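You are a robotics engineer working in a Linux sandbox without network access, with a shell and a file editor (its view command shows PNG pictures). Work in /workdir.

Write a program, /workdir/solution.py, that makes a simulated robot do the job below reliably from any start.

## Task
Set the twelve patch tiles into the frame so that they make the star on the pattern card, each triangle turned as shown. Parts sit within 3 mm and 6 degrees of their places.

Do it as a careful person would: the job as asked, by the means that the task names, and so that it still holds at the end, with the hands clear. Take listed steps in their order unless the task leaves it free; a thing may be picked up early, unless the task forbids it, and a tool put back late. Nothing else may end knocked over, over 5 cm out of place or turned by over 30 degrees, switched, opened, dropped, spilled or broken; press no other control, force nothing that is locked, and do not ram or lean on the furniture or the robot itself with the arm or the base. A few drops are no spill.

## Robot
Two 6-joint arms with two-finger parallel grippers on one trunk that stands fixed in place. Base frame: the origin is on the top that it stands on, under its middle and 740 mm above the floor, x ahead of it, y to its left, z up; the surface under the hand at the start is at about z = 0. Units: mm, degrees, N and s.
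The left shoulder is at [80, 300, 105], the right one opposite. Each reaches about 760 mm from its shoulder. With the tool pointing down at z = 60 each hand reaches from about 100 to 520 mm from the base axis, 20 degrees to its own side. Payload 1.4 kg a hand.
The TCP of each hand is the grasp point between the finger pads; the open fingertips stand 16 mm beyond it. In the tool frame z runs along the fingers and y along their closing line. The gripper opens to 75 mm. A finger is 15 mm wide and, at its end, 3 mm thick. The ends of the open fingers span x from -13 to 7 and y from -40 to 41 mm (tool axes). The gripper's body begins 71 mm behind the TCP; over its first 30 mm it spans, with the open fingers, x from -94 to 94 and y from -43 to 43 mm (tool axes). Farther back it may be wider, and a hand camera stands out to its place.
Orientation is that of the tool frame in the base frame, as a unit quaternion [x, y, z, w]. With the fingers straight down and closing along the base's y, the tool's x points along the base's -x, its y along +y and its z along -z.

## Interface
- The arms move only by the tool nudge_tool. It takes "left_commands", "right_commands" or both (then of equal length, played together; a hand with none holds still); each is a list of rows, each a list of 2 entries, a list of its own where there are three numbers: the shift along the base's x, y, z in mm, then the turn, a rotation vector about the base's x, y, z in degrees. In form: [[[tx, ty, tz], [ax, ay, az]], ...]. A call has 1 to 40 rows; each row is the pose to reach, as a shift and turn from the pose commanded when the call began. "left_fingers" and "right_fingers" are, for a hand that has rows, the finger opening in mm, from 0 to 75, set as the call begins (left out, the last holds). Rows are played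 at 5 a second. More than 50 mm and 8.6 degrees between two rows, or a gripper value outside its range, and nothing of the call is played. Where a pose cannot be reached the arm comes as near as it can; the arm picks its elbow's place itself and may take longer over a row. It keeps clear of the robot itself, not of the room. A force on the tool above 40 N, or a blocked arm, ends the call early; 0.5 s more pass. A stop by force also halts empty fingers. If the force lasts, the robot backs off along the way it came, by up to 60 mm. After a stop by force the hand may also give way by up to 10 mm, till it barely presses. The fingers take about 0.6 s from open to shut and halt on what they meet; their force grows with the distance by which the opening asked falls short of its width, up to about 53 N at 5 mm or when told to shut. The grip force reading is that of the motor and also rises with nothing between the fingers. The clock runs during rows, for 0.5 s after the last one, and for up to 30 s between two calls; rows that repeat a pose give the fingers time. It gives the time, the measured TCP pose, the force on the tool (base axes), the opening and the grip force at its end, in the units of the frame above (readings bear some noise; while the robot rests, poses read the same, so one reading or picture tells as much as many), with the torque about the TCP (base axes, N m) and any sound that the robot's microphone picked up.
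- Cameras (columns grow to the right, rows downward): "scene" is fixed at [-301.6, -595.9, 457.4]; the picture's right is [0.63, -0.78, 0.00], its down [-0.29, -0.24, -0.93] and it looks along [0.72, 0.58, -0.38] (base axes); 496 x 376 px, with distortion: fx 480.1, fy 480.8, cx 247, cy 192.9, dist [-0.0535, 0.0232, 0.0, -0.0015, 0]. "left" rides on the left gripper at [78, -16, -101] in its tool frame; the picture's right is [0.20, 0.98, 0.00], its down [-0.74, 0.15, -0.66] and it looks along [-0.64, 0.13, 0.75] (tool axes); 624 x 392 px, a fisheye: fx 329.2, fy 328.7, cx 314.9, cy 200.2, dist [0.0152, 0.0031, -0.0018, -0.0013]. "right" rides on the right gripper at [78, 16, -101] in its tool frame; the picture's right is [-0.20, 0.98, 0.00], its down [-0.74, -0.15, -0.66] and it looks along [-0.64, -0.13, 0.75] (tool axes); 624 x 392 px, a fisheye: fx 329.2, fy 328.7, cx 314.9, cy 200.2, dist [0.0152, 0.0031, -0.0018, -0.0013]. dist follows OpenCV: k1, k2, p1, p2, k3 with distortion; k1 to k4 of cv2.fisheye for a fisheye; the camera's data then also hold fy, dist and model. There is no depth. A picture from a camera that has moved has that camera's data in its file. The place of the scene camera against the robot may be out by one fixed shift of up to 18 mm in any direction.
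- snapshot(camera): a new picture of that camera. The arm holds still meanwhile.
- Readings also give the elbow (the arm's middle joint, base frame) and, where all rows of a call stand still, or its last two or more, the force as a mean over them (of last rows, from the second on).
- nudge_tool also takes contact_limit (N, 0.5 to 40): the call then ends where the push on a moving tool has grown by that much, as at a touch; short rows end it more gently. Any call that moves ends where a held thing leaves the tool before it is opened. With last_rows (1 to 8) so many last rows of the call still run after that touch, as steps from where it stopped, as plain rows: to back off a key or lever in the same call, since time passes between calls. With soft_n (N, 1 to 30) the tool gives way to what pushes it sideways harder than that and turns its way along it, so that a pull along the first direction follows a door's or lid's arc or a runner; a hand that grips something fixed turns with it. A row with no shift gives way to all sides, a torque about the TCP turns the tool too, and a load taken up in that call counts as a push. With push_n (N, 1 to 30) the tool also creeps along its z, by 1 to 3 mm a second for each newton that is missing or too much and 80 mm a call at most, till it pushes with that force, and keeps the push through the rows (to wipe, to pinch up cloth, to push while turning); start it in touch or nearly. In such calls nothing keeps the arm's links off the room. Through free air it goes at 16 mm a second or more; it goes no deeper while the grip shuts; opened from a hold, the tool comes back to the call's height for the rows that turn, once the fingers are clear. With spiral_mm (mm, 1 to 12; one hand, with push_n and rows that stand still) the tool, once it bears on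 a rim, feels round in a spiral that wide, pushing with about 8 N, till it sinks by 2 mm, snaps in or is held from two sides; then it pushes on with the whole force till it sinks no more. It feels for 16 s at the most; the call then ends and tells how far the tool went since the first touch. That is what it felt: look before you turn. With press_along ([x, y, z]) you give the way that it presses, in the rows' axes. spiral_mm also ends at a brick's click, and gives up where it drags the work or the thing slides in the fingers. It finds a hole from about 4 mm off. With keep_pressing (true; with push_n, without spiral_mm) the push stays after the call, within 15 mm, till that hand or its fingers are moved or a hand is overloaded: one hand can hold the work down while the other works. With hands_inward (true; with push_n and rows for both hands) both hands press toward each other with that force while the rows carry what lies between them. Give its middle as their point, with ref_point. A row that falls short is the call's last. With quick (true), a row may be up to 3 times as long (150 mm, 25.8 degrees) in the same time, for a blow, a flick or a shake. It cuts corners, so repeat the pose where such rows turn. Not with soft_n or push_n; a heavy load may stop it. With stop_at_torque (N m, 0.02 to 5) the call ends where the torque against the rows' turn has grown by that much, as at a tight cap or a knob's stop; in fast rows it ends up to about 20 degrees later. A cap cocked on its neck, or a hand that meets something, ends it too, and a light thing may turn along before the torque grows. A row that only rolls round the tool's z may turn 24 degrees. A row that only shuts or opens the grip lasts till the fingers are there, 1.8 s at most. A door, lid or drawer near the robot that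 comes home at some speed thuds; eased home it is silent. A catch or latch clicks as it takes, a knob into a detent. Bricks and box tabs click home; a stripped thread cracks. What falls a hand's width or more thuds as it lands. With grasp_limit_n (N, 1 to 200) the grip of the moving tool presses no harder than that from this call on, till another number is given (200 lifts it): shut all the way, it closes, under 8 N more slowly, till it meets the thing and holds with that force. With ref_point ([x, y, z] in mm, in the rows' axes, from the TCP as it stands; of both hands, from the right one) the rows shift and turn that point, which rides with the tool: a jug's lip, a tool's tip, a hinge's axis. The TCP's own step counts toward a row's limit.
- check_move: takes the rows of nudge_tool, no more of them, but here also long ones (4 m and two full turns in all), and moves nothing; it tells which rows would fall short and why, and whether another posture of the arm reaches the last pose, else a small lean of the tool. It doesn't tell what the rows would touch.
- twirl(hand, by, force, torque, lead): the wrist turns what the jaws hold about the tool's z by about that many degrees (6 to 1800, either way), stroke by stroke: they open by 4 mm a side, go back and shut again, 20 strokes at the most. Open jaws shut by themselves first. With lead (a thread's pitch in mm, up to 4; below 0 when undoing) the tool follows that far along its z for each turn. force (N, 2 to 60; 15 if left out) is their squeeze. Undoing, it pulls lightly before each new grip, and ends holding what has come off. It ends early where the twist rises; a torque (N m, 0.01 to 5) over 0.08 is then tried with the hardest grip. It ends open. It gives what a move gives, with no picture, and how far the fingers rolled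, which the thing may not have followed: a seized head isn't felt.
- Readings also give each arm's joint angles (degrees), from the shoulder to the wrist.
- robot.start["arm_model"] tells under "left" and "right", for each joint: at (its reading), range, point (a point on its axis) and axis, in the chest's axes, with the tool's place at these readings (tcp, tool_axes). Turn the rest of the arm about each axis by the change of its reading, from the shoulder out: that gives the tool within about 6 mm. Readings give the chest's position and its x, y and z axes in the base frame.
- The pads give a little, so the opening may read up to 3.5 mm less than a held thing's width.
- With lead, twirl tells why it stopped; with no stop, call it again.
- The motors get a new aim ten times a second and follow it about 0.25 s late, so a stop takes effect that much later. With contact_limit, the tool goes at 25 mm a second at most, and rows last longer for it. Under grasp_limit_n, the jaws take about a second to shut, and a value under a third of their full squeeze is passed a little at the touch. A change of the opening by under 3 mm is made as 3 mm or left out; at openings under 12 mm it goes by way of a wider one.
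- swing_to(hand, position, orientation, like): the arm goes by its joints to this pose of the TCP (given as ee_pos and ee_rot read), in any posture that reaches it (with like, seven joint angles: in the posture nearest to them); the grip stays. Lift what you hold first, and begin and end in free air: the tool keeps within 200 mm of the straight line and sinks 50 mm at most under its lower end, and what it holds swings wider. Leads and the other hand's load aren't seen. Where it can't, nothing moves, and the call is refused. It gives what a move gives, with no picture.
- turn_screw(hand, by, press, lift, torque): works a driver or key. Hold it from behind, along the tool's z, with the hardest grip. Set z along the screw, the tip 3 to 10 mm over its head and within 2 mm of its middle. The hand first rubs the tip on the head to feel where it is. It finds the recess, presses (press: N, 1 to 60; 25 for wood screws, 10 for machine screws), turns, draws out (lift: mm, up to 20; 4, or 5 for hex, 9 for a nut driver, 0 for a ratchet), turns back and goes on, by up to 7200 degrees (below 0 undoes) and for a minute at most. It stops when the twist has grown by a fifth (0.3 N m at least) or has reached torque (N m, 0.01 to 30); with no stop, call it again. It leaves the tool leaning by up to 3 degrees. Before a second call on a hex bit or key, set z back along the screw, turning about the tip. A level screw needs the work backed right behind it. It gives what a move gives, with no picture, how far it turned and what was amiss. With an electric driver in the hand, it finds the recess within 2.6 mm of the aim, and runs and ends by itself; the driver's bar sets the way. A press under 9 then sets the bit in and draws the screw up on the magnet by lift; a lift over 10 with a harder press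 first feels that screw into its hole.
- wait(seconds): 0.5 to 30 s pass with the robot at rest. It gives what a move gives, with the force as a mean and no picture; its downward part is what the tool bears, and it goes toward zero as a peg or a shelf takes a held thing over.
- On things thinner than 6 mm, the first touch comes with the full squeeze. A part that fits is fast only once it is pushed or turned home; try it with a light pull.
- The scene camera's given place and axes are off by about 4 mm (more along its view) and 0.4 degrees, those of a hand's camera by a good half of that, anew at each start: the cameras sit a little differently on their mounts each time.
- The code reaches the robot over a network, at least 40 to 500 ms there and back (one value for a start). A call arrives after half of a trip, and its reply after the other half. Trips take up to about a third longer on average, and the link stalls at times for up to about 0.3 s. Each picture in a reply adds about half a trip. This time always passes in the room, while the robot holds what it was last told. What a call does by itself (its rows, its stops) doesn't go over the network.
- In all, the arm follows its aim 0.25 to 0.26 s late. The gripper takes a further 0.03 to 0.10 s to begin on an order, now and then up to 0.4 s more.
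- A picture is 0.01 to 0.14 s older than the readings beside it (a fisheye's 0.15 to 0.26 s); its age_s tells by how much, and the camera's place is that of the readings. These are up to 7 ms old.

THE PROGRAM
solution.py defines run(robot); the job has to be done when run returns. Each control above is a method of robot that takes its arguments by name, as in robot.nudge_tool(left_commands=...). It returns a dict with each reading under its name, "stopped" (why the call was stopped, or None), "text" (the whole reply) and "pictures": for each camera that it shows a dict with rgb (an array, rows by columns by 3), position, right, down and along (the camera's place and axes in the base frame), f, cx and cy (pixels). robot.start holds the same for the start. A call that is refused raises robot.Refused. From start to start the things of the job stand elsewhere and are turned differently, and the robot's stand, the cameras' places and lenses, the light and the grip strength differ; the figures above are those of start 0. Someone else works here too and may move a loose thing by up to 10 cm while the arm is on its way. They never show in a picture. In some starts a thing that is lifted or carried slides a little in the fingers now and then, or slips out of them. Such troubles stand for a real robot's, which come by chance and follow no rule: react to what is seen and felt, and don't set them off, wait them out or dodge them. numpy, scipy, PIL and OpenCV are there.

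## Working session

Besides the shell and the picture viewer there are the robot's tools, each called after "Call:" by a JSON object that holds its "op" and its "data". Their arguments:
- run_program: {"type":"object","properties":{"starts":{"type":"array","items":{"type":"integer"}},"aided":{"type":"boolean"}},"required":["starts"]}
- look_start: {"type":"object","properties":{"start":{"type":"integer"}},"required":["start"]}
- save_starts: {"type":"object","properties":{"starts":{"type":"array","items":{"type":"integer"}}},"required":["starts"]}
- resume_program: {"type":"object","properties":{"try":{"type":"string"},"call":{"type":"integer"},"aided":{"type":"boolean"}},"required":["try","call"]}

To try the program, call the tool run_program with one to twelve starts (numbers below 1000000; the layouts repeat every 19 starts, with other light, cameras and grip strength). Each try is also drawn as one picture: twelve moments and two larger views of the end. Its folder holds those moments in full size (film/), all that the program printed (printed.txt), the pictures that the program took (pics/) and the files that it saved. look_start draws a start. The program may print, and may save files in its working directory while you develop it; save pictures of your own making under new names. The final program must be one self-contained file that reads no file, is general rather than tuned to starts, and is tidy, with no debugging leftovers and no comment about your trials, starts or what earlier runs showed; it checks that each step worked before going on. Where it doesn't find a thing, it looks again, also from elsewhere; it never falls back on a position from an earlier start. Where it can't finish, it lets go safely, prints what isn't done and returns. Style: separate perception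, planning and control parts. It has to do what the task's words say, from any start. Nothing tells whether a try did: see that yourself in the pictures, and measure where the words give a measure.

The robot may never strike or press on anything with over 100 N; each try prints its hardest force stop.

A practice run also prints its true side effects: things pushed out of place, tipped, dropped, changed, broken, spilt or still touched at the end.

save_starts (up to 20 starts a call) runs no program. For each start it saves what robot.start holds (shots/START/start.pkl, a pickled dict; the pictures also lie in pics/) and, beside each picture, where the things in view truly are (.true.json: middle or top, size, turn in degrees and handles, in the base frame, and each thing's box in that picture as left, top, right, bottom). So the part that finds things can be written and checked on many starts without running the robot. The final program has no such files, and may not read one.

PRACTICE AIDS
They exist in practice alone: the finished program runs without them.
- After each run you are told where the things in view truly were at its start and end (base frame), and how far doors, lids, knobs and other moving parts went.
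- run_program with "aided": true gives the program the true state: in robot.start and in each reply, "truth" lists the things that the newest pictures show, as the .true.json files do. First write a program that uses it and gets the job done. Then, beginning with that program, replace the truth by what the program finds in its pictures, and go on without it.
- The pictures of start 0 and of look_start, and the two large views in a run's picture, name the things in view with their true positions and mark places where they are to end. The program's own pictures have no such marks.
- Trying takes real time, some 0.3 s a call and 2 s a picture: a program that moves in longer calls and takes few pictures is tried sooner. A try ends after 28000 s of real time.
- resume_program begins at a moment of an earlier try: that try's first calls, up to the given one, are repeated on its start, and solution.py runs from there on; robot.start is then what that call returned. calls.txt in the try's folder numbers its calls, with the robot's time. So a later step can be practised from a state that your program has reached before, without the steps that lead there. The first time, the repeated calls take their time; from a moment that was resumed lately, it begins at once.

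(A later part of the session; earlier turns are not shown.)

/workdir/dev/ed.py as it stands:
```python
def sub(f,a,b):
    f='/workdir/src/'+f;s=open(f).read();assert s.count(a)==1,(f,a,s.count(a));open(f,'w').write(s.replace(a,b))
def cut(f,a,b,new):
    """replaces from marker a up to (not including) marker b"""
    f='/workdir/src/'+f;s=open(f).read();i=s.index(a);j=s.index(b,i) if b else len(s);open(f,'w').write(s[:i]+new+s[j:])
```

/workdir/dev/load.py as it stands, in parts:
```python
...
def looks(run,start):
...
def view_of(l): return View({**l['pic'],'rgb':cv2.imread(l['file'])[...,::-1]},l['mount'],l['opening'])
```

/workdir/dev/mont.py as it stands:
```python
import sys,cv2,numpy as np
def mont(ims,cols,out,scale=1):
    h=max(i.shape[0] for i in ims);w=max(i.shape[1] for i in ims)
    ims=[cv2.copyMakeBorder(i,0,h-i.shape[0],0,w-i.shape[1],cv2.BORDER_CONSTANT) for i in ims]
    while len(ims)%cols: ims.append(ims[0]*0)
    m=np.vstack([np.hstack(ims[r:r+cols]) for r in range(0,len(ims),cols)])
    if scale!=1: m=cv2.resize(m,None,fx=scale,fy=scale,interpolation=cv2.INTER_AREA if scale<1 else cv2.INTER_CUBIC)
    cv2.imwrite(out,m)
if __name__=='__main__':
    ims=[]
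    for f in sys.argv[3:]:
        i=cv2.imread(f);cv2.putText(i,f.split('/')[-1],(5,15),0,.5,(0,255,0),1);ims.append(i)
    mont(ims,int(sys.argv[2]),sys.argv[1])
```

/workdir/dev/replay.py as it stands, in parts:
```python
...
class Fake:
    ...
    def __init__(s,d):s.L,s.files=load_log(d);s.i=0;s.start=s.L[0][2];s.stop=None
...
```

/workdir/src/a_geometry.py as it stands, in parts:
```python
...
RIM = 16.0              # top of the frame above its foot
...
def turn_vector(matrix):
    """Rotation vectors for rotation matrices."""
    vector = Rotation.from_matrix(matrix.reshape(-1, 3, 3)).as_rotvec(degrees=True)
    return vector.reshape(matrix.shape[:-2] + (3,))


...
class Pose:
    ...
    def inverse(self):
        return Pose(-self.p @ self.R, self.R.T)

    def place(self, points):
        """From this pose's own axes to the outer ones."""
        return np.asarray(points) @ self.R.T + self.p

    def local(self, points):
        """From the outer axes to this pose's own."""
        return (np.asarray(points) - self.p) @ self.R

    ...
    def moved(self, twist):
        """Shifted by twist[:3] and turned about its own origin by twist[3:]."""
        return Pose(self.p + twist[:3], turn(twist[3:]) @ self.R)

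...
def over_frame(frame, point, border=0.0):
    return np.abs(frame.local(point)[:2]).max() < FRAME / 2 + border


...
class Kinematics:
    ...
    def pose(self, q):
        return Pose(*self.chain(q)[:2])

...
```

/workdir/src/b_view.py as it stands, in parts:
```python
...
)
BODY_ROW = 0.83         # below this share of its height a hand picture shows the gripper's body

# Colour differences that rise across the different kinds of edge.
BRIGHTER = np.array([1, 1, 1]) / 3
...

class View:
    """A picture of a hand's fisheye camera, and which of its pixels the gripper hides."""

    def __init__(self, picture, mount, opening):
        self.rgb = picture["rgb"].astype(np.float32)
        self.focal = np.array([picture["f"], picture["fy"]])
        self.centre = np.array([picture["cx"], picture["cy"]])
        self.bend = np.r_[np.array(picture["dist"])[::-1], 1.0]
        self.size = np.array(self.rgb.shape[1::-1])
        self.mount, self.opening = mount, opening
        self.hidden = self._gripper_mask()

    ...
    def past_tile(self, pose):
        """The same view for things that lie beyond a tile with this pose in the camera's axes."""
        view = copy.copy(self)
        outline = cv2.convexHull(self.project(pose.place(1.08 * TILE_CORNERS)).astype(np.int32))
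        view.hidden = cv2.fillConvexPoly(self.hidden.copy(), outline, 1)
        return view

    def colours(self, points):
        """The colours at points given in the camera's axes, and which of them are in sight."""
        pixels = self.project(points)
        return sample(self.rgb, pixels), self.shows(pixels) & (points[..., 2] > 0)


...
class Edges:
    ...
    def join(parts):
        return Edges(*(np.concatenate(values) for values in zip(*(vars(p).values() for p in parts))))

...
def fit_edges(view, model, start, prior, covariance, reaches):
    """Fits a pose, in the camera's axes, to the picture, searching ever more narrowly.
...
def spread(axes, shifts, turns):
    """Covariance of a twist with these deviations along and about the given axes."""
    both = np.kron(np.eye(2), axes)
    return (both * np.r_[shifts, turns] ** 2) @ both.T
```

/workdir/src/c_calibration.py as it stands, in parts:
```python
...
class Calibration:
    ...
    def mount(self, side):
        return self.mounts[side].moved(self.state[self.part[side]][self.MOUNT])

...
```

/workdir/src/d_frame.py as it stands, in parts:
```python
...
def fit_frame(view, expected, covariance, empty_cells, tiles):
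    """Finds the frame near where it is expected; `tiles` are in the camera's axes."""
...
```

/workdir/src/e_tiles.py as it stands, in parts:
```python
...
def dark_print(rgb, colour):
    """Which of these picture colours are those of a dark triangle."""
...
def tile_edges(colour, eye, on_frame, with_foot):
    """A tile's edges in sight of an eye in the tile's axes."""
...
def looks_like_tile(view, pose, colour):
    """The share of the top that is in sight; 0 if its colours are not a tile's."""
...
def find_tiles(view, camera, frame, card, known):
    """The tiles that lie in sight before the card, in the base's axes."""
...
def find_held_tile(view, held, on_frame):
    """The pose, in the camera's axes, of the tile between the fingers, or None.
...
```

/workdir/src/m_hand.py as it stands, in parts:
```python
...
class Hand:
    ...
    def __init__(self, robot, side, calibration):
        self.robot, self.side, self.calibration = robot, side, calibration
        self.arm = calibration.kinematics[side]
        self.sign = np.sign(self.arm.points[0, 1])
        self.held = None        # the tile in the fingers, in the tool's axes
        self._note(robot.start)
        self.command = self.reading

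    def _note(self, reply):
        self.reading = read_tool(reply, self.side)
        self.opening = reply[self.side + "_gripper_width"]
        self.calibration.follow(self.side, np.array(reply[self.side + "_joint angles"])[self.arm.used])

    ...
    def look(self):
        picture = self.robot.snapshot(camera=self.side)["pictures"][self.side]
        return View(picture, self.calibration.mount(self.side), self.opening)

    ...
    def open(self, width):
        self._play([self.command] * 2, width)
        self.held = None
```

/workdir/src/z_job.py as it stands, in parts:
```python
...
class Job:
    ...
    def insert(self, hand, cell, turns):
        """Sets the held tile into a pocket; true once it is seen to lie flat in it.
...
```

View /tmp/m2.png

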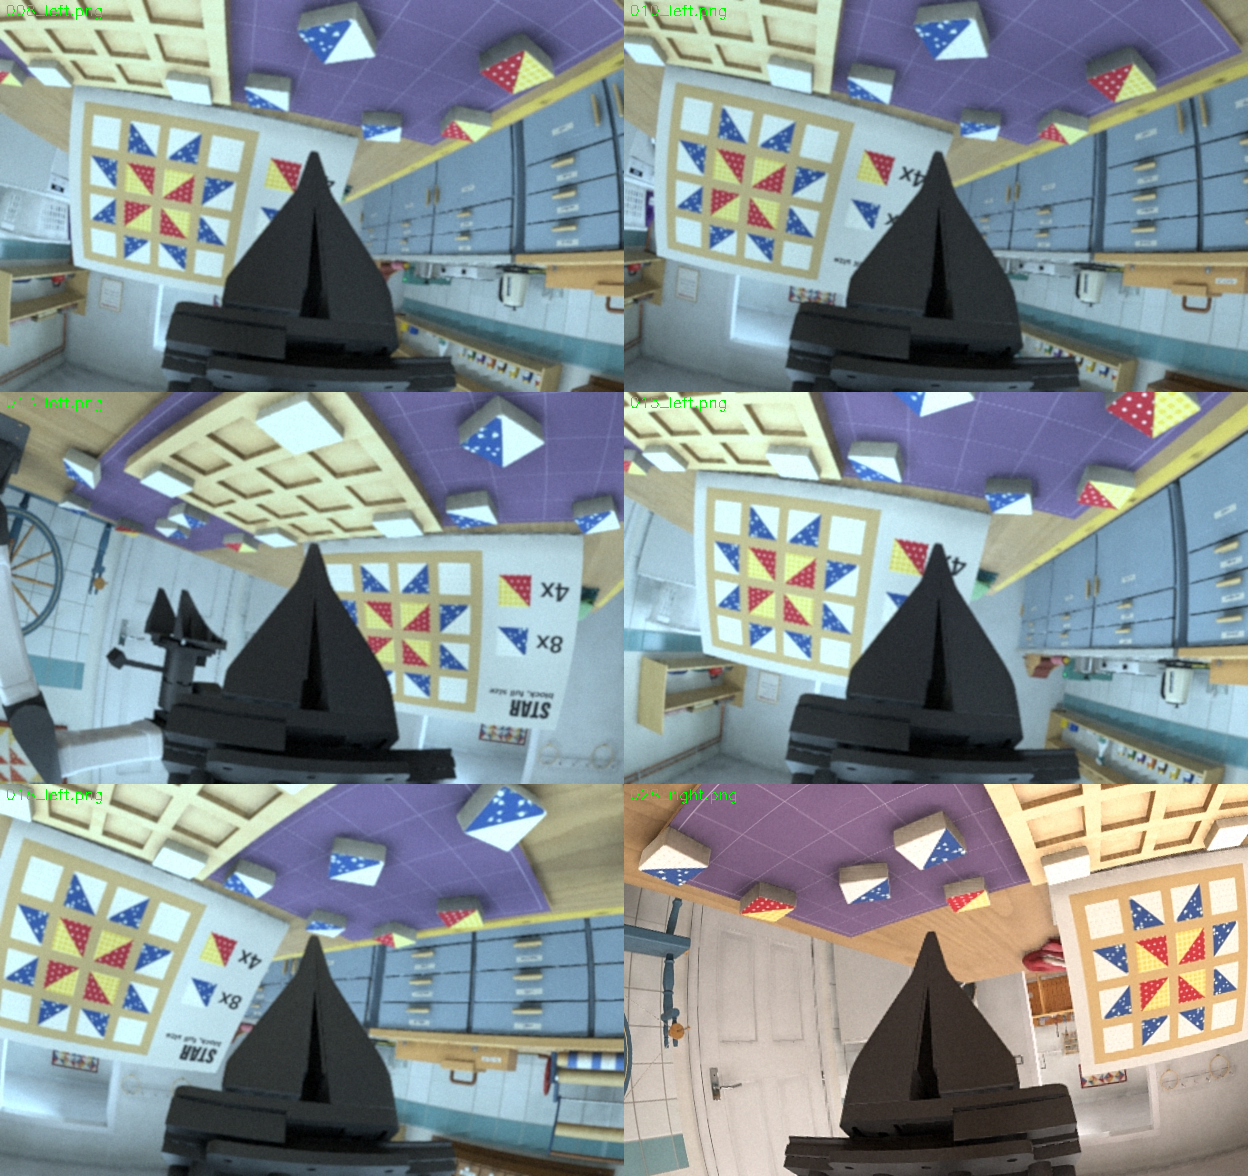

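```bash
cd /workdir && cat dev/load.py && cat > dev/t34.py <<'EOF'
import sys;sys.path.insert(0,'/workdir/dev')
from load import *
L=looks(15,28)
for n in (312,315,317):
    l=[l for l in L if int(l['name'].split('/')[1].split('_')[0])==n][0]
    v=view_of(l);cam=l['camera']
    t=[t for t in l['tiles_before'] if t.seat is None][0]
    first=cam.inverse()@t.pose
    fit=fit_edges(v,lambda pose,_:tile_edges('blue',pose.inverse().p,False,False),first,first,spread(first.R,(8,8,10),(8,8,10)),(9,6,4,2.5,2))
    ticks=np.linspace(-19,19,12);pts=np.array([(x,y,0) for x in ticks for y in ticks if x+y>4])
    c,s=v.colours(fit.pose.place(pts));r,g,b=c.T;li=c.mean(1)+15
    print(n,fit.matched,fit.in_sight,looks_like_tile(v,fit.pose,'blue'),dark_print(c,'blue').mean(),np.median(c,0),np.percentile((b-r)/li,[10,50,90]),np.percentile((g-r)/li,[10,50,90]),np.percentile((b-g)/li,[10,50,90]))
EOF
python3 dev/t34.py
```

```text
import glob,pickle,numpy as np,cv2
from mont import mont
for _f in sorted(glob.glob('/workdir/src/[a-y]_*.py')): exec(compile(open(_f).read(),_f,'exec'))
np.set_printoptions(suppress=True,linewidth=200,precision=2)
def campose(pic): return Pose(pic['position'],Rotation.from_matrix(np.array([pic['right'],pic['down'],pic['along']]).T).as_matrix())
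def toolpose(r,h): return Pose(r[h+'_ee_pos'],Rotation.from_quat(r[h+'_ee_rot']).as_matrix())
def dots(im,uv,col,sc=1,r=10):
    for a in np.reshape(uv,(-1,2)):
        if np.abs(a).max()<5000:cv2.circle(im,np.round(((a+.5)*sc-.5)*16).astype(int),r,col,-1,cv2.LINE_AA,4)
def sq(w,z=0,n=8):
    c=np.array([[-1,-1],[1,-1],[1,1],[-1,1.]])*w/2;t=np.linspace(0,1,n,endpoint=False)[:,None]
    P=np.vstack([c[i]*(1-t)+c[(i+1)%4]*t for i in range(4)]);return np.c_[P,np.full(len(P),z)]
def poly(im,uv,col,sc=1):
    cv2.polylines(im,[np.round(((uv+.5)*sc-.5)*16).astype(np.int32)],True,col,1,cv2.LINE_AA,4)
def snaps(run,start='*'):
    """(index, side, last reply, picture, truth) for each snapshot of a recorded run"""
    L=pickle.load(open(glob.glob('/workdir/runs/%03d_start%s/log.pkl'%(run,start))[0],'rb'));st=last=L[0][2];out=[]
    for i,(n,k,o) in enumerate(L[1:],1):
        if n=='snapshot':out.append((i,k['camera'],last,o['pictures'][k['camera']],o.get('truth')))
        elif 'left_ee_pos' in o:last=o
    return st,out
def bgr(v,sc=1):
    im=np.ascontiguousarray(np.clip(v.rgb[...,::-1],0,255).astype(np.uint8))
    return cv2.resize(im,None,fx=sc,fy=sc,interpolation=cv2.INTER_CUBIC) if sc!=1 else im
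def PP(t): return None if t is None else Pose(*t)
def looks(run,start):
    L=pickle.load(open('/tmp/looks_%s_%s.pkl'%(run,start),'rb'))
    for l in L:
        for k in('mount','camera','tool','reading','wframe','frame','sheld','command'):l[k]=PP(l[k])
        l['card']=l.get('card') and Card(Pose(*l['card']),{})
        if l['held']:l['held']=Tile(l['held'][0],PP(l['held'][1]))
        for k in('tiles_before','seen'):l[k]=[Tile(c,PP(p),seat=s) for c,p,s in l[k]]
        l['name']='%s_%s/%s'%(run,start,l['file'].split('/')[-1][:-4])
    return L
def view_of(l): return View({**l['pic'],'rgb':cv2.imread(l['file'])[...,::-1]},l['mount'],l['opening'])
312 56 62 0.0 0.5454545454545454 [54.08 63.16 93.28] [-0.02  0.43  0.51] [-0.05  0.1   0.14] [0.02 0.34 0.38]
315 56 62 1.0 0.5818181818181818 [54.62 64.13 93.19] [-0.03  0.43  0.52] [-0.05  0.1   0.14] [0.01 0.34 0.39]
317 56 62 0.0 0.509090909090909 [48.72 55.96 77.9 ] [-0.09  0.4   0.46] [-0.07  0.09  0.12] [-0.02  0.32  0.35]
```

```bash
cd /workdir && ls /tmp/looks_* | tr '\n' ' ' && cat > dev/t35.py <<'EOF'
"""colour statistics by camera"""
import sys,re;sys.path.insert(0,'/workdir/dev')
from load import *
ticks=np.linspace(-19,19,12);pts=np.array([(x,y,0) for x in ticks for y in ticks if x+y>4]);mir=-pts[:,[1,0,2]]
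rows=[]
for f in sorted(glob.glob('/tmp/looks_1[1-5]_*.pkl')):
    r,s=re.findall(r'\d+',f)
    for l in looks(r,s)[::2]:
        try:v=view_of(l)
        except Exception as e:continue
        cam=l['camera'];H,W=v.rgb.shape[:2]
        body=v.rgb[int(.88*H):,int(.35*W):int(.65*W)].reshape(-1,3)
        d=dict(key=(r,s,l['file'].split('_')[-1][:-4]),name=l['name'],body=np.median(body,0),mean=v.rgb.reshape(-1,3).mean(0),blue=[],red=[],cream=[],yellow=[],wood=None)
        for t in l['seen']:
            p=cam.inverse()@t.pose
            c,sh=v.colours(p.place(pts));c2,sh2=v.colours(p.place(mir))
            if sh.mean()>.9 and sh2.mean()>.9:
                d[t.colour].append(c[sh]);d['cream' if t.colour=='blue' else 'yellow'].append(c2[sh2])
        if l['frame'] is not None:
            P=np.array([(x,y,RIM) for x in(-60,0,60) for y in np.arange(-110,111,10)])
            c,sh=v.colours(cam.local(l['wframe'].place(P)))
            if sh.sum()>15:d['wood']=np.median(c[sh],0)
        rows.append(d)
pickle.dump(rows,open('/tmp/col.pkl','wb'))
EOF
export OMP_NUM_THREADS=1 OPENBLAS_NUM_THREADS=1; time python3 dev/t35.py && cat > dev/t36.py <<'EOF'
import pickle,numpy as np,collections
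np.set_printoptions(suppress=True,linewidth=200,precision=2)
rows=pickle.load(open('/tmp/col.pkl','rb'));G=collections.defaultdict(list)
for d in rows:G[d['key']].append(d)
lr=lambda c:np.log(np.array(c)[...,[0,2]]/np.array(c)[...,[1]])
for k,D in G.items():
    body=lr([d['body'] for d in D]);o='%-18s body %s sd %s L%3.0f'%('/'.join(k),np.median(body,0),body.std(0),np.median([d['body'][1] for d in D]))
    for n in('blue','red','cream'):
        a=[np.median(c,0) for d in D for c in d[n]]
        if a:o+=' %s %s'%(n,np.median(lr(a),0))
    a=[d['wood'] for d in D if d['wood'] is not None]
    if a:o+=' wood %s'%np.median(lr(a),0)
    print(o)
EOF
python3 dev/t36.py
```

```text
/tmp/looks_11_10.pkl /tmp/looks_11_11.pkl /tmp/looks_11_12.pkl /tmp/looks_11_13.pkl /tmp/looks_11_14.pkl /tmp/looks_11_9.pkl /tmp/looks_12_13.pkl /tmp/looks_12_15.pkl /tmp/looks_12_16.pkl /tmp/looks_12_17.pkl /tmp/looks_12_18.pkl /tmp/looks_12_19.pkl /tmp/looks_13_20.pkl /tmp/looks_13_21.pkl /tmp/looks_13_23.pkl /tmp/looks_13_25.pkl /tmp/looks_13_32.pkl /tmp/looks_13_34.pkl /tmp/looks_14_0.pkl /tmp/looks_14_3.pkl /tmp/looks_14_5.pkl /tmp/looks_14_8.pkl /tmp/looks_15_22.pkl /tmp/looks_15_24.pkl /tmp/looks_15_26.pkl /tmp/looks_15_27.pkl /tmp/looks_15_28.pkl /tmp/looks_15_29.pkl /tmp/looks_15_30.pkl /tmp/looks_15_31.pkl /tmp/looks_7_0.pkl /tmp/looks_7_3.pkl /tmp/looks_8_3.pkl /tmp/looks_8_6.pkl /tmp/looks_8_7.pkl /tmp/looks_8_8.pkl 11/10/left         body [ 0.06 -0.05] sd [0.02 0.03] L 64 blue [-0.31  0.47] red [1.2  0.09] cream [ 0.04 -0.09] wood [ 0.18 -0.26]
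11/10/right        body [ 0.13 -0.09] sd [0.03 0.03] L 32 blue [-0.3   0.46] red [1.24 0.09] cream [ 0.07 -0.1 ] wood [ 0.2  -0.34]
11/11/left         body [-0.04  0.02] sd [0.03 0.02] L 50 blue [-0.41  0.5 ] red [1.12 0.13] cream [-0.02 -0.05] wood [ 0.11 -0.29]
11/11/right        body [ 0.03 -0.03] sd [0.04 0.04] L 40 blue [-0.37  0.49] red [1.18 0.13] cream [ 0.02 -0.07] wood [ 0.15 -0.31]
11/12/left         body [ 0.06 -0.09] sd [0.02 0.04] L 40 blue [-0.33  0.43] red [1.13 0.06] cream [ 0.01 -0.07] wood [ 0.16 -0.32]
11/12/right        body [ 0.11 -0.13] sd [0.02 0.04] L 38 blue [-0.33  0.43] red [1.19 0.05] cream [ 0.03 -0.09] wood [ 0.15 -0.33]
11/13/left         body [ 0.07 -0.09] sd [0.03 0.03] L 60 blue [-0.28  0.42] red [1.19 0.06] cream [ 0.03 -0.07] wood [ 0.18 -0.33]
11/13/right        body [-0.04  0.  ] sd [0.02 0.02] L 47 blue [-0.42  0.52] red [1.08 0.15] cream [-0.04 -0.03] wood [ 0.09 -0.26]
11/14/left         body [ 0.06 -0.08] sd [0.02 0.03] L 47 blue [-0.34  0.46] red [1.15 0.09] cream [ 0.   -0.03] wood [ 0.16 -0.3 ]
11/14/right        body [ 0.05 -0.02] sd [0.02 0.03] L 40 blue [-0.35  0.5 ] red [1.09 0.13] cream [ 0.   -0.01] wood [ 0.11 -0.24]
11/9/left          body [ 0.07 -0.13] sd [0.03 0.03] L 40 blue [-0.3  0.4] red [1.24 0.02] cream [ 0.07 -0.15] wood [ 0.21 -0.4 ]
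11/9/right         body [ 0.02 -0.1 ] sd [0.03 0.03] L 49 blue [-0.35  0.43] red [1.2  0.05] cream [ 0.03 -0.13] wood [ 0.16 -0.39]
12/13/left         body [ 0.09 -0.11] sd [0.03 0.03] L 50 blue [-0.28  0.42] red [1.19 0.06] cream [ 0.05 -0.1 ] wood [ 0.2  -0.33]
12/13/right        body [-0.03  0.  ] sd [0.02 0.02] L 51 blue [-0.42  0.51] red [1.09 0.15] cream [-0.04 -0.03] wood [ 0.08 -0.25]
12/15/left         body [ 0.02 -0.05] sd [0.03 0.02] L 47 blue [-0.37  0.47] red [1.16 0.1 ] cream [ 0.01 -0.08] wood [ 0.16 -0.31]
12/15/right        body [ 0.   -0.03] sd [0.02 0.02] L 39 blue [-0.4  0.5] red [1.13 0.13] cream [-0.01 -0.06] wood [ 0.11 -0.3 ]
12/16/left         body [ 0.08 -0.09] sd [0.02 0.02] L 40 blue [-0.32  0.44] red [1.17 0.07] cream [ 0.04 -0.09] wood [ 0.18 -0.31]
12/16/right        body [-0.02  0.  ] sd [0.03 0.03] L 48 blue [-0.41  0.51] red [1.04 0.15] cream [-0.05 -0.01] wood [ 0.04 -0.2 ]
12/17/left         body [ 0.05 -0.07] sd [0.02 0.03] L 42 blue [-0.36  0.47] red [1.16 0.1 ] cream [ 0.01 -0.06] wood [ 0.14 -0.29]
12/17/right        body [ 0.05 -0.05] sd [0.03 0.04] L 40 blue [-0.37  0.49] red [1.12 0.12] cream [-0.01 -0.03] wood [ 0.11 -0.26]
12/18/left         body [ 0.07 -0.08] sd [0.02 0.03] L 39 blue [-0.34  0.46] red [1.18 0.07] cream [ 0.01 -0.08] wood [ 0.16 -0.32]
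12/18/right        body [ 0.12 -0.13] sd [0.03 0.03] L 40 blue [-0.31  0.43] red [1.21 0.04] cream [ 0.04 -0.11] wood [ 0.19 -0.36]
12/19/left         body [ 0.08 -0.07] sd [0.03 0.04] L 47 blue [-0.33  0.47] red [1.18 0.1 ] cream [ 0.   -0.06] wood [ 0.16 -0.29]
12/19/right        body [ 0.09 -0.06] sd [0.03 0.03] L 34 blue [-0.34  0.49] red [1.18 0.11] cream [ 0.03 -0.05] wood [ 0.15 -0.29]
13/20/left         body [ 0.06 -0.06] sd [0.03 0.04] L 40 blue [-0.35  0.48] red [1.15 0.1 ] cream [ 0.02 -0.06] wood [ 0.15 -0.28]
13/20/right        body [ 0.11 -0.12] sd [0.03 0.05] L 42 blue [-0.31  0.44] red [1.19 0.07] cream [ 0.05 -0.09] wood [ 0.17 -0.31]
13/21/left         body [ 0.06 -0.02] sd [0.02 0.02] L 42 blue [-0.35  0.51] red [1.17 0.13] cream [ 0.02 -0.05] wood [ 0.16 -0.25]
13/21/right        body [ 0.03 -0.06] sd [0.03 0.03] L 37 blue [-0.38  0.5 ] red [1.14 0.13] cream [ 0.   -0.06] wood [ 0.13 -0.28]
13/23/left         body [ 0.06 -0.07] sd [0.03 0.03] L 45 blue [-0.36  0.47] red [1.17 0.1 ] cream [ 0.01 -0.07] wood [ 0.15 -0.29]
13/23/right        body [ 0.09 -0.05] sd [0.03 0.04] L 39 blue [-0.32  0.47] red [1.15 0.09] cream [ 0.02 -0.05] wood [ 0.16 -0.28]
13/25/left         body [ 0.12 -0.1 ] sd [0.03 0.03] L 51 blue [-0.3   0.46] red [1.19 0.09] cream [ 0.03 -0.09] wood [ 0.2  -0.32]
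13/25/right        body [ 0.05 -0.05] sd [0.02 0.03] L 39 blue [-0.38  0.51] red [1.14 0.14] cream [-0.   -0.04] wood [ 0.13 -0.27]
13/32/left         body [ 0.07 -0.1 ] sd [0.03 0.03] L 44 blue [-0.33  0.43] red [1.12 0.07] cream [-0.01 -0.02] wood [ 0.13 -0.29]
13/32/right        body [ 0.02 -0.07] sd [0.02 0.03] L 48 blue [-0.37  0.44] red [1.1  0.07] cream [-0.02 -0.02] wood [ 0.1  -0.27]
13/34/left         body [ 0.05 -0.09] sd [0.03 0.03] L 40 blue [-0.37  0.43] red [1.17 0.05] cream [ 0.01 -0.11] wood [ 0.15 -0.31]
13/34/right        body [ 0.09 -0.07] sd [0.03 0.04] L 38 blue [-0.32  0.47] red [1.19 0.09] cream [ 0.04 -0.09] wood [ 0.17 -0.32]
14/0/left          body [ 0.02 -0.09] sd [0.03 0.03] L 63 blue [-0.33  0.42] red [1.19 0.03] cream [ 0.03 -0.13] wood [ 0.17 -0.39]
14/0/right         body [ 0.06 -0.11] sd [0.04 0.03] L 42 blue [-0.31  0.43] red [1.22 0.05] cream [ 0.05 -0.14] wood [ 0.2  -0.37]
14/3/left          body [ 0.11 -0.06] sd [0.04 0.03] L 36 blue [-0.29  0.45] red [1.22 0.06] cream [ 0.07 -0.11] wood [ 0.24 -0.34]
14/3/right         body [ 0.07 -0.06] sd [0.05 0.06] L 42 blue [-0.31  0.45] red [1.23 0.07] cream [ 0.05 -0.11] wood [ 0.19 -0.35]
14/5/left          body [ 0.06 -0.04] sd [0.02 0.03] L 54 blue [-0.31  0.47] red [1.19 0.09] cream [ 0.02 -0.06] wood [ 0.17 -0.31]
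14/5/right         body [ 0.06 -0.05] sd [0.02 0.03] L 50 blue [-0.31  0.46] red [1.16 0.1 ] cream [ 0.   -0.03] wood [ 0.16 -0.29]
14/8/left          body [0.02 0.  ] sd [0.02 0.02] L 50 blue [-0.37  0.51] red [1.16 0.13] cream [ 0.01 -0.05] wood [ 0.15 -0.29]
14/8/right         body [ 0.05 -0.06] sd [0.03 0.03] L 37 blue [-0.37  0.49] red [1.19 0.11] cream [ 0.02 -0.08] wood [ 0.15 -0.3 ]
15/22/left         body [-0.03  0.  ] sd [0.03 0.03] L 43 blue [-0.42  0.5 ] red [1.11 0.13] cream [-0.03 -0.05] wood [ 0.09 -0.27]
15/22/right        body [ 0.04 -0.04] sd [0.03 0.05] L 41 blue [-0.36  0.46] red [1.16 0.1 ] cream [ 0.02 -0.07] wood [ 0.14 -0.3 ]
15/24/left         body [ 0.05 -0.06] sd [0.02 0.03] L 48 blue [-0.36  0.47] red [1.14 0.1 ] cream [ 0.   -0.04] wood [ 0.13 -0.28]
15/24/right        body [ 0.05 -0.07] sd [0.02 0.03] L 41 blue [-0.37  0.48] red [1.13 0.12] cream [-0.01 -0.05] wood [ 0.12 -0.28]
15/26/left         body [0.   0.05] sd [0.03 0.04] L 38 blue [-0.42  0.56] red [1.13 0.21] cream [-0.02  0.01] wood [ 0.1 -0.2]
15/26/right        body [0.03 0.02] sd [0.02 0.04] L 37 blue [-0.39  0.54] red [1.13 0.19] cream [-0.   -0.02] wood [ 0.11 -0.22]
15/27/left         body [-0.04  0.  ] sd [0.03 0.03] L 46 blue [-0.46  0.52] red [1.07 0.15] cream [-0.06 -0.03] wood [ 0.06 -0.25]
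15/27/right        body [-0.04 -0.03] sd [0.02 0.03] L 49 blue [-0.46  0.49] red [1.08 0.13] cream [-0.05 -0.06] wood [ 0.07 -0.28]
15/28/left         body [ 0.09 -0.1 ] sd [0.02 0.02] L 50 blue [-0.28  0.43] red [1.21 0.06] cream [ 0.04 -0.1 ] wood [ 0.2  -0.35]
15/28/right        body [ 0.24 -0.17] sd [0.05 0.03] L 38 blue [-0.17  0.38] red [ 1.33 -0.01] cream [ 0.17 -0.16] wood [ 0.3 -0.4]
15/29/left         body [-0.18  0.09] sd [0.03 0.03] L 59 blue [-0.53  0.57] red [0.96 0.23] cream [-0.16  0.  ] wood [-0.04 -0.17]
15/29/right        body [ 0.12 -0.06] sd [0.03 0.02] L 50 blue [-0.27  0.44] red [1.19 0.09] cream [ 0.   -0.04] wood [ 0.2  -0.29]
15/30/left         body [ 0.11 -0.08] sd [0.02 0.03] L 36 blue [-0.32  0.48] red [1.24 0.1 ] cream [ 0.05 -0.09] wood [ 0.2  -0.31]
15/30/right        body [ 0.12 -0.1 ] sd [0.02 0.05] L 32 blue [-0.31  0.47] red [1.24 0.09] cream [ 0.06 -0.1 ] wood [ 0.19 -0.33]
15/31/left         body [ 0.   -0.03] sd [0.02 0.03] L 39 blue [-0.43  0.5 ] red [1.13 0.13] cream [-0.03 -0.05] wood [ 0.11 -0.3 ]
15/31/right        body [ 0.03 -0.04] sd [0.03 0.03] L 37 blue [-0.38  0.48] red [1.14 0.12] cream [-0.   -0.05] wood [ 0.13 -0.29]
real	0m32.892s
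user	0m30.564s
sys	0m1.090s
```

```bash
cd /workdir && export OMP_NUM_THREADS=1 OPENBLAS_NUM_THREADS=1 && cp -r src /tmp/src_015 && PYTHONPATH=dev python3 - <<'EOF'
from ed import *
f='src/b_view.py'
sub(f,'''BODY_ROW = 0.83         # below this share of its height a hand picture shows the gripper's body
''','''BODY_ROW = 0.83         # below this share of its height a hand picture shows the gripper's body
BODY_TINT = np.array([1.04, 1.0, 0.95])     # of that dark grey body in a picture without a colour cast
''')
sub(f,'''class View:
''','''def balanced(rgb):
    """A hand picture without its colour cast, which the gripper's body tells."""
    rows, columns = rgb.shape[:2]
    body = np.median(rgb[int((BODY_ROW + 0.05) * rows):, columns // 3:-columns // 3], (0, 1)) + 0.5
    gain = np.clip(BODY_TINT * body[1] / body, 0.7, 1.4)
    return np.minimum(rgb * gain, 255 * gain.min()).astype(np.float32)


class View:
''')
sub(f,'self.rgb = picture["rgb"].astype(np.float32)','self.rgb = balanced(picture["rgb"])')
EOF
cat > dev/t37.py <<'EOF'
"""perception counts over recorded looks: t37.py SRC_DIR OUT key..."""
import sys,re,glob,pickle;sys.path.insert(0,'/workdir/dev')
import load;from load import *
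for _f in sorted(glob.glob(sys.argv[1]+'/[a-y]_*.py')): exec(compile(open(_f).read(),_f,'exec'),load.__dict__)
from load import *
res={}
for key in sys.argv[3:]:
    r,s=key.split('_')
    for l in looks(r,s)[::2]:
        if not l['card']:continue
        v=view_of(l);cam=l['camera'];held=None
        if l['held']:
            held=find_held_tile(v,l['held'],over_frame(l['wframe'],l['tool'].p))
            v=v.past_tile(held or v.mount.inverse()@l['held'].pose)
        T=find_tiles(v,cam,l['wframe'],l['card'],l['tiles_before'])
        e=cam.inverse()@l['wframe']
        fit=fit_frame(v,e.moved(np.array([1,-1,1,.3,-.3,.3])),spread(e.R,(4,4,2),(1,1,1.5)),[],[cam.inverse()@t.pose for t in l['tiles_before']])
        res[l['name']]=dict(key=key,held=None if not l['held'] else held is not None,hp=held and np.r_[held.p,turn_vector(held.R)],tiles=[(t.colour,t.pose.p,t.pose.tilt,t.doubt) for t in T],frame=(fit.matched,fit.in_sight),fp=np.r_[fit.pose.p,turn_vector(fit.pose.R)])
pickle.dump(res,open(sys.argv[2],'wb'))
EOF
K="15_28 15_29 15_27 15_30 12_16 11_9 14_3"; (time python3 dev/t37.py /tmp/src_015 /tmp/A.pkl $K) 2>&1 | grep real & python3 dev/t37.py src /tmp/B.pkl $K; wait
cat > dev/t38.py <<'EOF'
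import pickle,numpy as np,collections
np.set_printoptions(suppress=True,linewidth=200,precision=2)
A,B=[pickle.load(open('/tmp/%s.pkl'%n,'rb')) for n in 'AB'];G=collections.defaultdict(list)
for n in A:G[A[n]['key'],n.split('_')[-1]].append(n)
for k,N in G.items():
    o='%-20s'%str(k)
    for R in(A,B):
        o+=' | tiles %3d held %2d/%2d frame %.3f'%(sum(len(R[n]['tiles']) for n in N),sum(R[n]['held']==True for n in N),sum(R[n]['held'] is not None for n in N),sum(R[n]['frame'][0] for n in N)/sum(R[n]['frame'][1] for n in N))
    d=[np.abs(A[n]['hp']-B[n]['hp'])[:3].max() for n in N if A[n]['held'] and B[n]['held']]
    print(o,'held diff',np.percentile(d,[50,100]) if d else '')
EOF
python3 dev/t38.py
```

```text
real	3m8.103s
('15_28', 'left')    | tiles  68 held 12/12 frame 0.972 | tiles  68 held 12/12 frame 0.972 held diff [0. 0.]
('15_28', 'right')   | tiles 104 held  4/12 frame 0.955 | tiles 104 held  4/12 frame 0.955 held diff [0. 0.]
('15_29', 'right')   | tiles 109 held 11/11 frame 0.995 | tiles 109 held 11/11 frame 0.995 held diff [0. 0.]
('15_29', 'left')    | tiles  51 held 12/13 frame 0.957 | tiles  51 held 12/13 frame 0.957 held diff [0. 0.]
('15_27', 'left')    | tiles  88 held  9/ 9 frame 0.985 | tiles  88 held  9/ 9 frame 0.985 held diff [0. 0.]
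('15_27', 'right')   | tiles  63 held 14/14 frame 0.996 | tiles  63 held 14/14 frame 0.996 held diff [0. 0.]
('15_30', 'left')    | tiles 100 held 10/10 frame 0.999 | tiles 100 held 10/10 frame 0.999 held diff [0. 0.]
('15_30', 'right')   | tiles  62 held 13/13 frame 0.993 | tiles  62 held 13/13 frame 0.993 held diff [0. 0.]
('12_16', 'left')    | tiles 101 held 10/10 frame 0.981 | tiles 101 held 10/10 frame 0.981 held diff [0. 0.]
('12_16', 'right')   | tiles  71 held 10/10 frame 0.993 | tiles  71 held 10/10 frame 0.993 held diff [0. 0.]
('14_3', 'left')     | tiles 124 held  6/ 6 frame 0.935 | tiles 124 held  6/ 6 frame 0.935 held diff [0. 0.]
('14_3', 'right')    | tiles 158 held 13/16 frame 0.972 | tiles 158 held 13/16 frame 0.972 held diff [0. 0.]Traceback (most recent call last):
  File "<stdin>", line 3, in <module>
  File "/workdir/dev/ed.py", line 2, in sub
    f='/workdir/src/'+f;s=open(f).read();assert s.count(a)==1,(f,a,s.count(a));open(f,'w').write(s.replace(a,b))
                          ~~~~^^^
FileNotFoundError: [Errno 2] No such file or directory: '/workdir/src/src/b_view.py'
```

```bash
cd /workdir && export OMP_NUM_THREADS=1 OPENBLAS_NUM_THREADS=1 && PYTHONPATH=dev python3 - <<'EOF'
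from ed import *
f='b_view.py'
sub(f,'''BODY_ROW = 0.83         # below this share of its height a hand picture shows the gripper's body
''','''BODY_ROW = 0.83         # below this share of its height a hand picture shows the gripper's body
BODY_TINT = np.array([1.04, 1.0, 0.95])     # of that dark grey body in a picture without a colour cast
''')
sub(f,'''class View:
''','''def balanced(rgb):
    """A hand picture without its colour cast, which the gripper's body tells."""
    rows, columns = rgb.shape[:2]
    body = np.median(rgb[int((BODY_ROW + 0.05) * rows):, columns // 3:-columns // 3], (0, 1)) + 0.5
    gain = np.clip(BODY_TINT * body[1] / body, 0.7, 1.4)
    return np.minimum(rgb * gain, 255 * gain.min()).astype(np.float32)


class View:
''')
sub(f,'self.rgb = picture["rgb"].astype(np.float32)','self.rgb = balanced(picture["rgb"])')
EOF
cat > dev/cmp.sh <<'EOF'
#!/bin/bash
# cmp.sh SRC OUT "keys a" "keys b"
cd /workdir; export OMP_NUM_THREADS=1 OPENBLAS_NUM_THREADS=1
python3 dev/t37.py $1 /tmp/p1.pkl $3 & python3 dev/t37.py $1 /tmp/p2.pkl $4; wait
python3 -c "
import pickle;pickle.dump({**pickle.load(open('/tmp/p1.pkl','rb')),**pickle.load(open('/tmp/p2.pkl','rb'))},open('/tmp/$2.pkl','wb'))"
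EOF
chmod +x dev/cmp.sh; dev/cmp.sh src B "15_28 15_29 15_27 15_30" "12_16 11_9 14_3"; python3 dev/t38.py
```

```text
('15_28', 'left')    | tiles  68 held 12/12 frame 0.972 | tiles  68 held 12/12 frame 0.966 held diff [0.24 0.64]
('15_28', 'right')   | tiles 104 held  4/12 frame 0.955 | tiles 125 held 12/12 frame 0.976 held diff [0.36 0.38]
('15_29', 'right')   | tiles 109 held 11/11 frame 0.995 | tiles 109 held 11/11 frame 0.992 held diff [0.21 1.05]
('15_29', 'left')    | tiles  51 held 12/13 frame 0.957 | tiles  62 held 13/13 frame 0.961 held diff [0.46 1.38]
('15_27', 'left')    | tiles  88 held  9/ 9 frame 0.985 | tiles  88 held  9/ 9 frame 0.977 held diff [0.17 0.35]
('15_27', 'right')   | tiles  63 held 14/14 frame 0.996 | tiles  63 held 14/14 frame 0.992 held diff [0.14 0.96]
('15_30', 'left')    | tiles 100 held 10/10 frame 0.999 | tiles 101 held 10/10 frame 0.992 held diff [0.17 0.38]
('15_30', 'right')   | tiles  62 held 13/13 frame 0.993 | tiles  62 held 13/13 frame 0.980 held diff [0.36 1.93]
('12_16', 'left')    | tiles 101 held 10/10 frame 0.981 | tiles 100 held 10/10 frame 0.987 held diff [0.09 0.35]
('12_16', 'right')   | tiles  71 held 10/10 frame 0.993 | tiles  72 held 10/10 frame 0.986 held diff [0.12 0.18]
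('14_3', 'left')     | tiles 124 held  6/ 6 frame 0.935 | tiles 125 held  6/ 6 frame 0.952 held diff [0.16 0.54]
('14_3', 'right')    | tiles 158 held 13/16 frame 0.972 | tiles 159 held 13/16 frame 0.975 held diff [0.1  0.89]
```

```bash
cd /workdir && export OMP_NUM_THREADS=1 OPENBLAS_NUM_THREADS=1 && cp /tmp/B.pkl /tmp/B1.pkl && PYTHONPATH=dev python3 - <<'EOF'
from ed import *
f='b_view.py'
sub(f,'''    gain = np.clip(BODY_TINT * body[1] / body, 0.7, 1.4)
    return np.minimum(rgb * gain, 255 * gain.min()).astype(np.float32)
''','''    return (rgb * np.clip(BODY_TINT * body[1] / body, 0.7, 1.4)).astype(np.float32)
''')
EOF
dev/cmp.sh src B "15_28 15_29 15_27 15_30" "12_16 11_9 14_3"; python3 dev/t38.py
```

```text
('15_28', 'left')    | tiles  68 held 12/12 frame 0.972 | tiles  68 held 12/12 frame 0.965 held diff [0.23 0.6 ]
('15_28', 'right')   | tiles 104 held  4/12 frame 0.955 | tiles 125 held 12/12 frame 0.980 held diff [0.35 0.38]
('15_29', 'right')   | tiles 109 held 11/11 frame 0.995 | tiles 109 held 11/11 frame 0.993 held diff [0.18 1.05]
('15_29', 'left')    | tiles  51 held 12/13 frame 0.957 | tiles  63 held 13/13 frame 0.935 held diff [0.48 1.37]
('15_27', 'left')    | tiles  88 held  9/ 9 frame 0.985 | tiles  88 held  9/ 9 frame 0.978 held diff [0.18 0.58]
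('15_27', 'right')   | tiles  63 held 14/14 frame 0.996 | tiles  63 held 14/14 frame 0.992 held diff [0.14 1.03]
('15_30', 'left')    | tiles 100 held 10/10 frame 0.999 | tiles 101 held 10/10 frame 0.991 held diff [0.17 0.38]
('15_30', 'right')   | tiles  62 held 13/13 frame 0.993 | tiles  62 held 13/13 frame 0.979 held diff [0.36 1.93]
('12_16', 'left')    | tiles 101 held 10/10 frame 0.981 | tiles 100 held 10/10 frame 0.987 held diff [0.09 0.34]
('12_16', 'right')   | tiles  71 held 10/10 frame 0.993 | tiles  72 held 10/10 frame 0.985 held diff [0.12 0.18]
('14_3', 'left')     | tiles 124 held  6/ 6 frame 0.935 | tiles 125 held  6/ 6 frame 0.952 held diff [0.16 0.54]
('14_3', 'right')    | tiles 158 held 13/16 frame 0.972 | tiles 159 held 13/16 frame 0.975 held diff [0.1  1.05]
```

```bash
cd /workdir && cat > dev/t39.py <<'EOF'
import pickle,numpy as np,collections,cv2
np.set_printoptions(suppress=True,linewidth=200,precision=3)
rows=pickle.load(open('/tmp/col.pkl','rb'));G=collections.defaultdict(list)
for d in rows:G[d['key']].append(d)
lr=lambda c:np.log(np.array(c)[...,[0,2]]/np.array(c)[...,[1]])
a=[];b=[];m=[];S=[]
for k,D in G.items():
    D=[d for d in D if d['blue']]
    x=lr([d['body'] for d in D]);y=lr([np.median(np.vstack(d['blue']),0) for d in D]);z=lr([d['mean'] for d in D])
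    a.append(x-np.median(x,0));b.append(y-np.median(y,0));m.append(z-np.median(z,0))
    im=cv2.imread('/workdir/runs/%03d_start%s/pics/000_%s.png'%(int(k[0]),k[1],k[2]))[...,::-1];H,W=im.shape[:2]
    s=lr(np.median(im[int(.88*H):,W//3:-W//3],(0,1))+.5)
    S.append(np.r_[np.median(y,0),np.median(x,0),s])
a,b,m=map(np.vstack,(a,b,m));S=np.array(S)
for i in(0,1):print('within camera: sd body',a[:,i].std().round(3),'sd blue',b[:,i].std().round(3),'corr',np.corrcoef(a[:,i],b[:,i])[0,1].round(2),'corr blue~mean',np.corrcoef(m[:,i],b[:,i])[0,1].round(2))
print('between: sd blue',S[:,:2].std(0),'blue-medianbody',(S[:,:2]-S[:,2:4]).std(0),'blue-startbody',(S[:,:2]-S[:,4:]).std(0),'mean start',S[:,4:].mean(0),'mean body',S[:,2:4].mean(0))
EOF
python3 dev/t39.py
```

```text
within camera: sd body 0.028 sd blue 0.039 corr 0.12 corr blue~mean -0.01
within camera: sd body 0.033 sd blue 0.031 corr 0.11 corr blue~mean 0.01
between: sd blue [0.055 0.038] blue-medianbody [0.022 0.02 ] blue-startbody [0.029 0.025] mean start [ 0.029 -0.05 ] mean body [ 0.05  -0.059]
```

```bash
cd /workdir && export OMP_NUM_THREADS=1 OPENBLAS_NUM_THREADS=1 && PYTHONPATH=dev python3 - <<'EOF'
from ed import *
f='b_view.py'
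cut(f,'def balanced(rgb):','class View:','''def colour_cast(rgb):
    """How much too strong each colour of a hand picture is, as the gripper's body tells."""
    rows, columns = rgb.shape[:2]
    body = np.median(rgb[int((BODY_ROW + 0.05) * rows):, columns // 3:-columns // 3], (0, 1)) + 0.5
    return np.clip(body / body[1] / BODY_TINT, 0.7, 1.4)


''')
sub(f,'''    def __init__(self, picture, mount, opening):
        self.rgb = balanced(picture["rgb"])''','''    def __init__(self, picture, cast, mount, opening):
        self.rgb = np.minimum(picture["rgb"] / cast, 255 / cast.max()).astype(np.float32)''')
sub(f,'[1.04, 1.0, 0.95])     #','[1.05, 1.0, 0.94])     #')
sub(f,'''"""A picture of a hand's fisheye camera, and which of its pixels the gripper hides."""''','''"""A picture of a hand's fisheye camera, rid of its colour cast, and which of its pixels the gripper hides."""''')
f='m_hand.py'
sub(f,'''        self._note(robot.start)
''','''        self.casts = [colour_cast(robot.start["pictures"][side]["rgb"])]
        self._note(robot.start)
''')
sub(f,'''        return View(picture, self.calibration.mount(self.side), self.opening)''','''        self.casts.append(colour_cast(picture["rgb"]))
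        return View(picture, np.median(self.casts, 0), self.calibration.mount(self.side), self.opening)''')
EOF
sed -n 1,200p dev/replay.py | head -80; grep -n "View(" dev/*.py | cut -c1-120
```

```text
"""replay.py RUN START [first last] : re-runs the try's own program on its recorded replies, with a trace"""
import sys,glob,pickle,cv2,numpy as np,os,types,time
np.set_printoptions(suppress=True,linewidth=220,precision=1)
class End(Exception):pass
def folder(run,start):return glob.glob('/workdir/runs/%03d_start%s'%(run,start))[0]
def load_log(d):
    L=pickle.load(open(d+'/log.pkl','rb'));P=sorted((f for f in glob.glob(d+'/pics/*.png') if not os.path.basename(f).startswith('000_')),key=lambda f:int(os.path.basename(f).split('_')[0]))
    it=iter(P);files={i:next(it) for i,(n,k,o) in enumerate(L) if n=='snapshot'}
    return L,files
class Fake:
    class Refused(Exception):pass
    def __init__(s,d):s.L,s.files=load_log(d);s.i=0;s.start=s.L[0][2];s.stop=None
    def __getattr__(s,n):
        def g(**k):
            s.i+=1
            if s.i>=len(s.L) or (s.stop and s.i>s.stop):raise End
            m,kk,o=s.L[s.i]
            if m!=n:print('DIVERGED at',s.i,m,n);raise End
            if 'refused' in o:raise s.Refused(o['refused'])
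            if n=='snapshot':
                c=k['camera'];o={**o,'pictures':{c:{**o['pictures'][c],'rgb':cv2.imread(s.files[s.i])[...,::-1]}}}
            elif 'clock' in o and 'left_ee_pos' in o:s.last=o
            return o
        return g
def program(d,current=False):
    src=''.join(open(f).read() for f in sorted(glob.glob('/workdir/src/[a-z]_*.py'))) if current else open(d+'/solution.py').read().split('# ---- development recorder')[0]
    M=types.ModuleType('sol');sys.modules['sol']=M;exec(compile(src,'sol','exec'),M.__dict__);M.REC=types.SimpleNamespace(log=[]);return M
def wrap_method(C,name,after,before=None):
    f=getattr(C,name)
    def g(*a,**k):
        b=before(*a,**k) if before else None
        r=f(*a,**k);after(r,b,*a,**k);return r
    setattr(C,name,g)
def trace(M,R,out):
    P=lambda *a:print('%4d'%R.i,*a,file=out)
    S={}
    def w(C,n,after,before=None):
        if hasattr(C,n):wrap_method(C,n,after,before)
    w(M,'fit_frame',lambda r,b,*a:S.setdefault('ff',[]).append('%d/%d'%(r.matched,r.in_sight)))
    w(M.Calibration,'surprise',lambda r,b,*a:S.setdefault('ff',[]).append('s%.1f'%r))
    def looked(r,b,job,hand):
        W=job.world;x='';f=getattr(r,'shows_frame',None) or bool(getattr(r,'frame',None))
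        if hand.held:
            l=W.frame.inverse()@hand.pose@hand.held.pose;c=min(M.CELLS,key=lambda c:M.norm(l.p[:2]-M.cell_centre(c)[:2]))
            x=('held'+str(hand.held.pose.p) if r.held else 'held None')+' rel'+str(l.minus(M.seated(c,round(l.yaw/90))))
        P('    look',hand.side[0],os.path.basename(R.files[R.i])[:-4],hand.pose.p,'frame',f,*S.pop('ff',[]),'seen',len(r.tiles),'known',len(W.tiles),'open',len(W.open_cells()) if W.card else '',x,'F',np.array(R.last[hand.side+'_contact_force']))
    w(M.Job,'look',looked)
    w(M.Job,'carry',lambda *a:None,lambda job,m:P('MOVE',m.side,m.tile.colour,m.tile.pose.p,'yaw %.0f tilt %.1f'%(m.tile.pose.yaw,m.tile.pose.tilt),m.tile.seat,'->',m.cell,m.turns,'pitch %.0f'%np.degrees(np.arcsin(np.hypot(*m.grasp.R[:2,2])))))
    for n in('pick','line_up','insert','close_on','inspect','sight_tile','find_frame'):
        w(M.Job,n,lambda r,b,*a,n=n:(n not in('sight_tile','close_on','line_up') or not r) and P('  '+n,bool(r)))
    for n in('put_back','lay_down','survey','read_card'):w(M.Job,n,lambda *a,**k:None,lambda *a,n=n,**k:P('  '+n))
    w(M.Job,'travel',lambda r,b,job,hand,goal,*a,**k:r or P('  travel failed',goal and goal.p))
    w(M.Hand,'can_follow',lambda r,*a:r or P('  cannot follow'))
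    w(M.Hand,'shut',lambda r,b,h:P('    shut',h.opening))
if __name__=='__main__':
    d=folder(int(sys.argv[1]),sys.argv[2]);R=Fake(d);M=program(d);out=open('/tmp/trace_%s_%s.txt'%(sys.argv[1],sys.argv[2]),'w');trace(M,R,out)
    if len(sys.argv)>3:R.stop=int(sys.argv[3])
    try:M.run(R)
    except End:pass
dev/load.py:35:def view_of(l): return View({**l['pic'],'rgb':cv2.imread(l['file'])[...,::-1]},l['mount'],l['opening'])
dev/t27.py:7:v=View(st['pictures']['left'],cal.mounts['left'],0);base=cal.kinematics['left'].points[0]*[1,1,0]
dev/t3.py:11:    v=e['v']=View(e['o']['pictures'][h],mounts[h],75)
dev/t4.py:6:        v=View(pic,mounts[h],last[h+'_gripper_width']);im=bgr(v)
dev/t5.py:6:        v=View(pic,mounts[h],43);ims.append(bgr(v,3.5)[int(85*3.5):int(235*3.5),int(235*3.5):int(395*3.5)])
dev/t5.py:10:m=mounts['left'];v=View(S[0][3],m,75)
dev/t6.py:9:    v=View(pic,mounts[h],last[h+'_gripper_width'])
dev/t7.py:9:    v=View(pic,mounts[h],last[h+'_gripper_width'])
dev/t8.py:9:    v=View(pic,mounts[h],last[h+'_gripper_width'])
dev/t9.py:9:    v=View(pic,mounts[h],last[h+'_gripper_width'])
```

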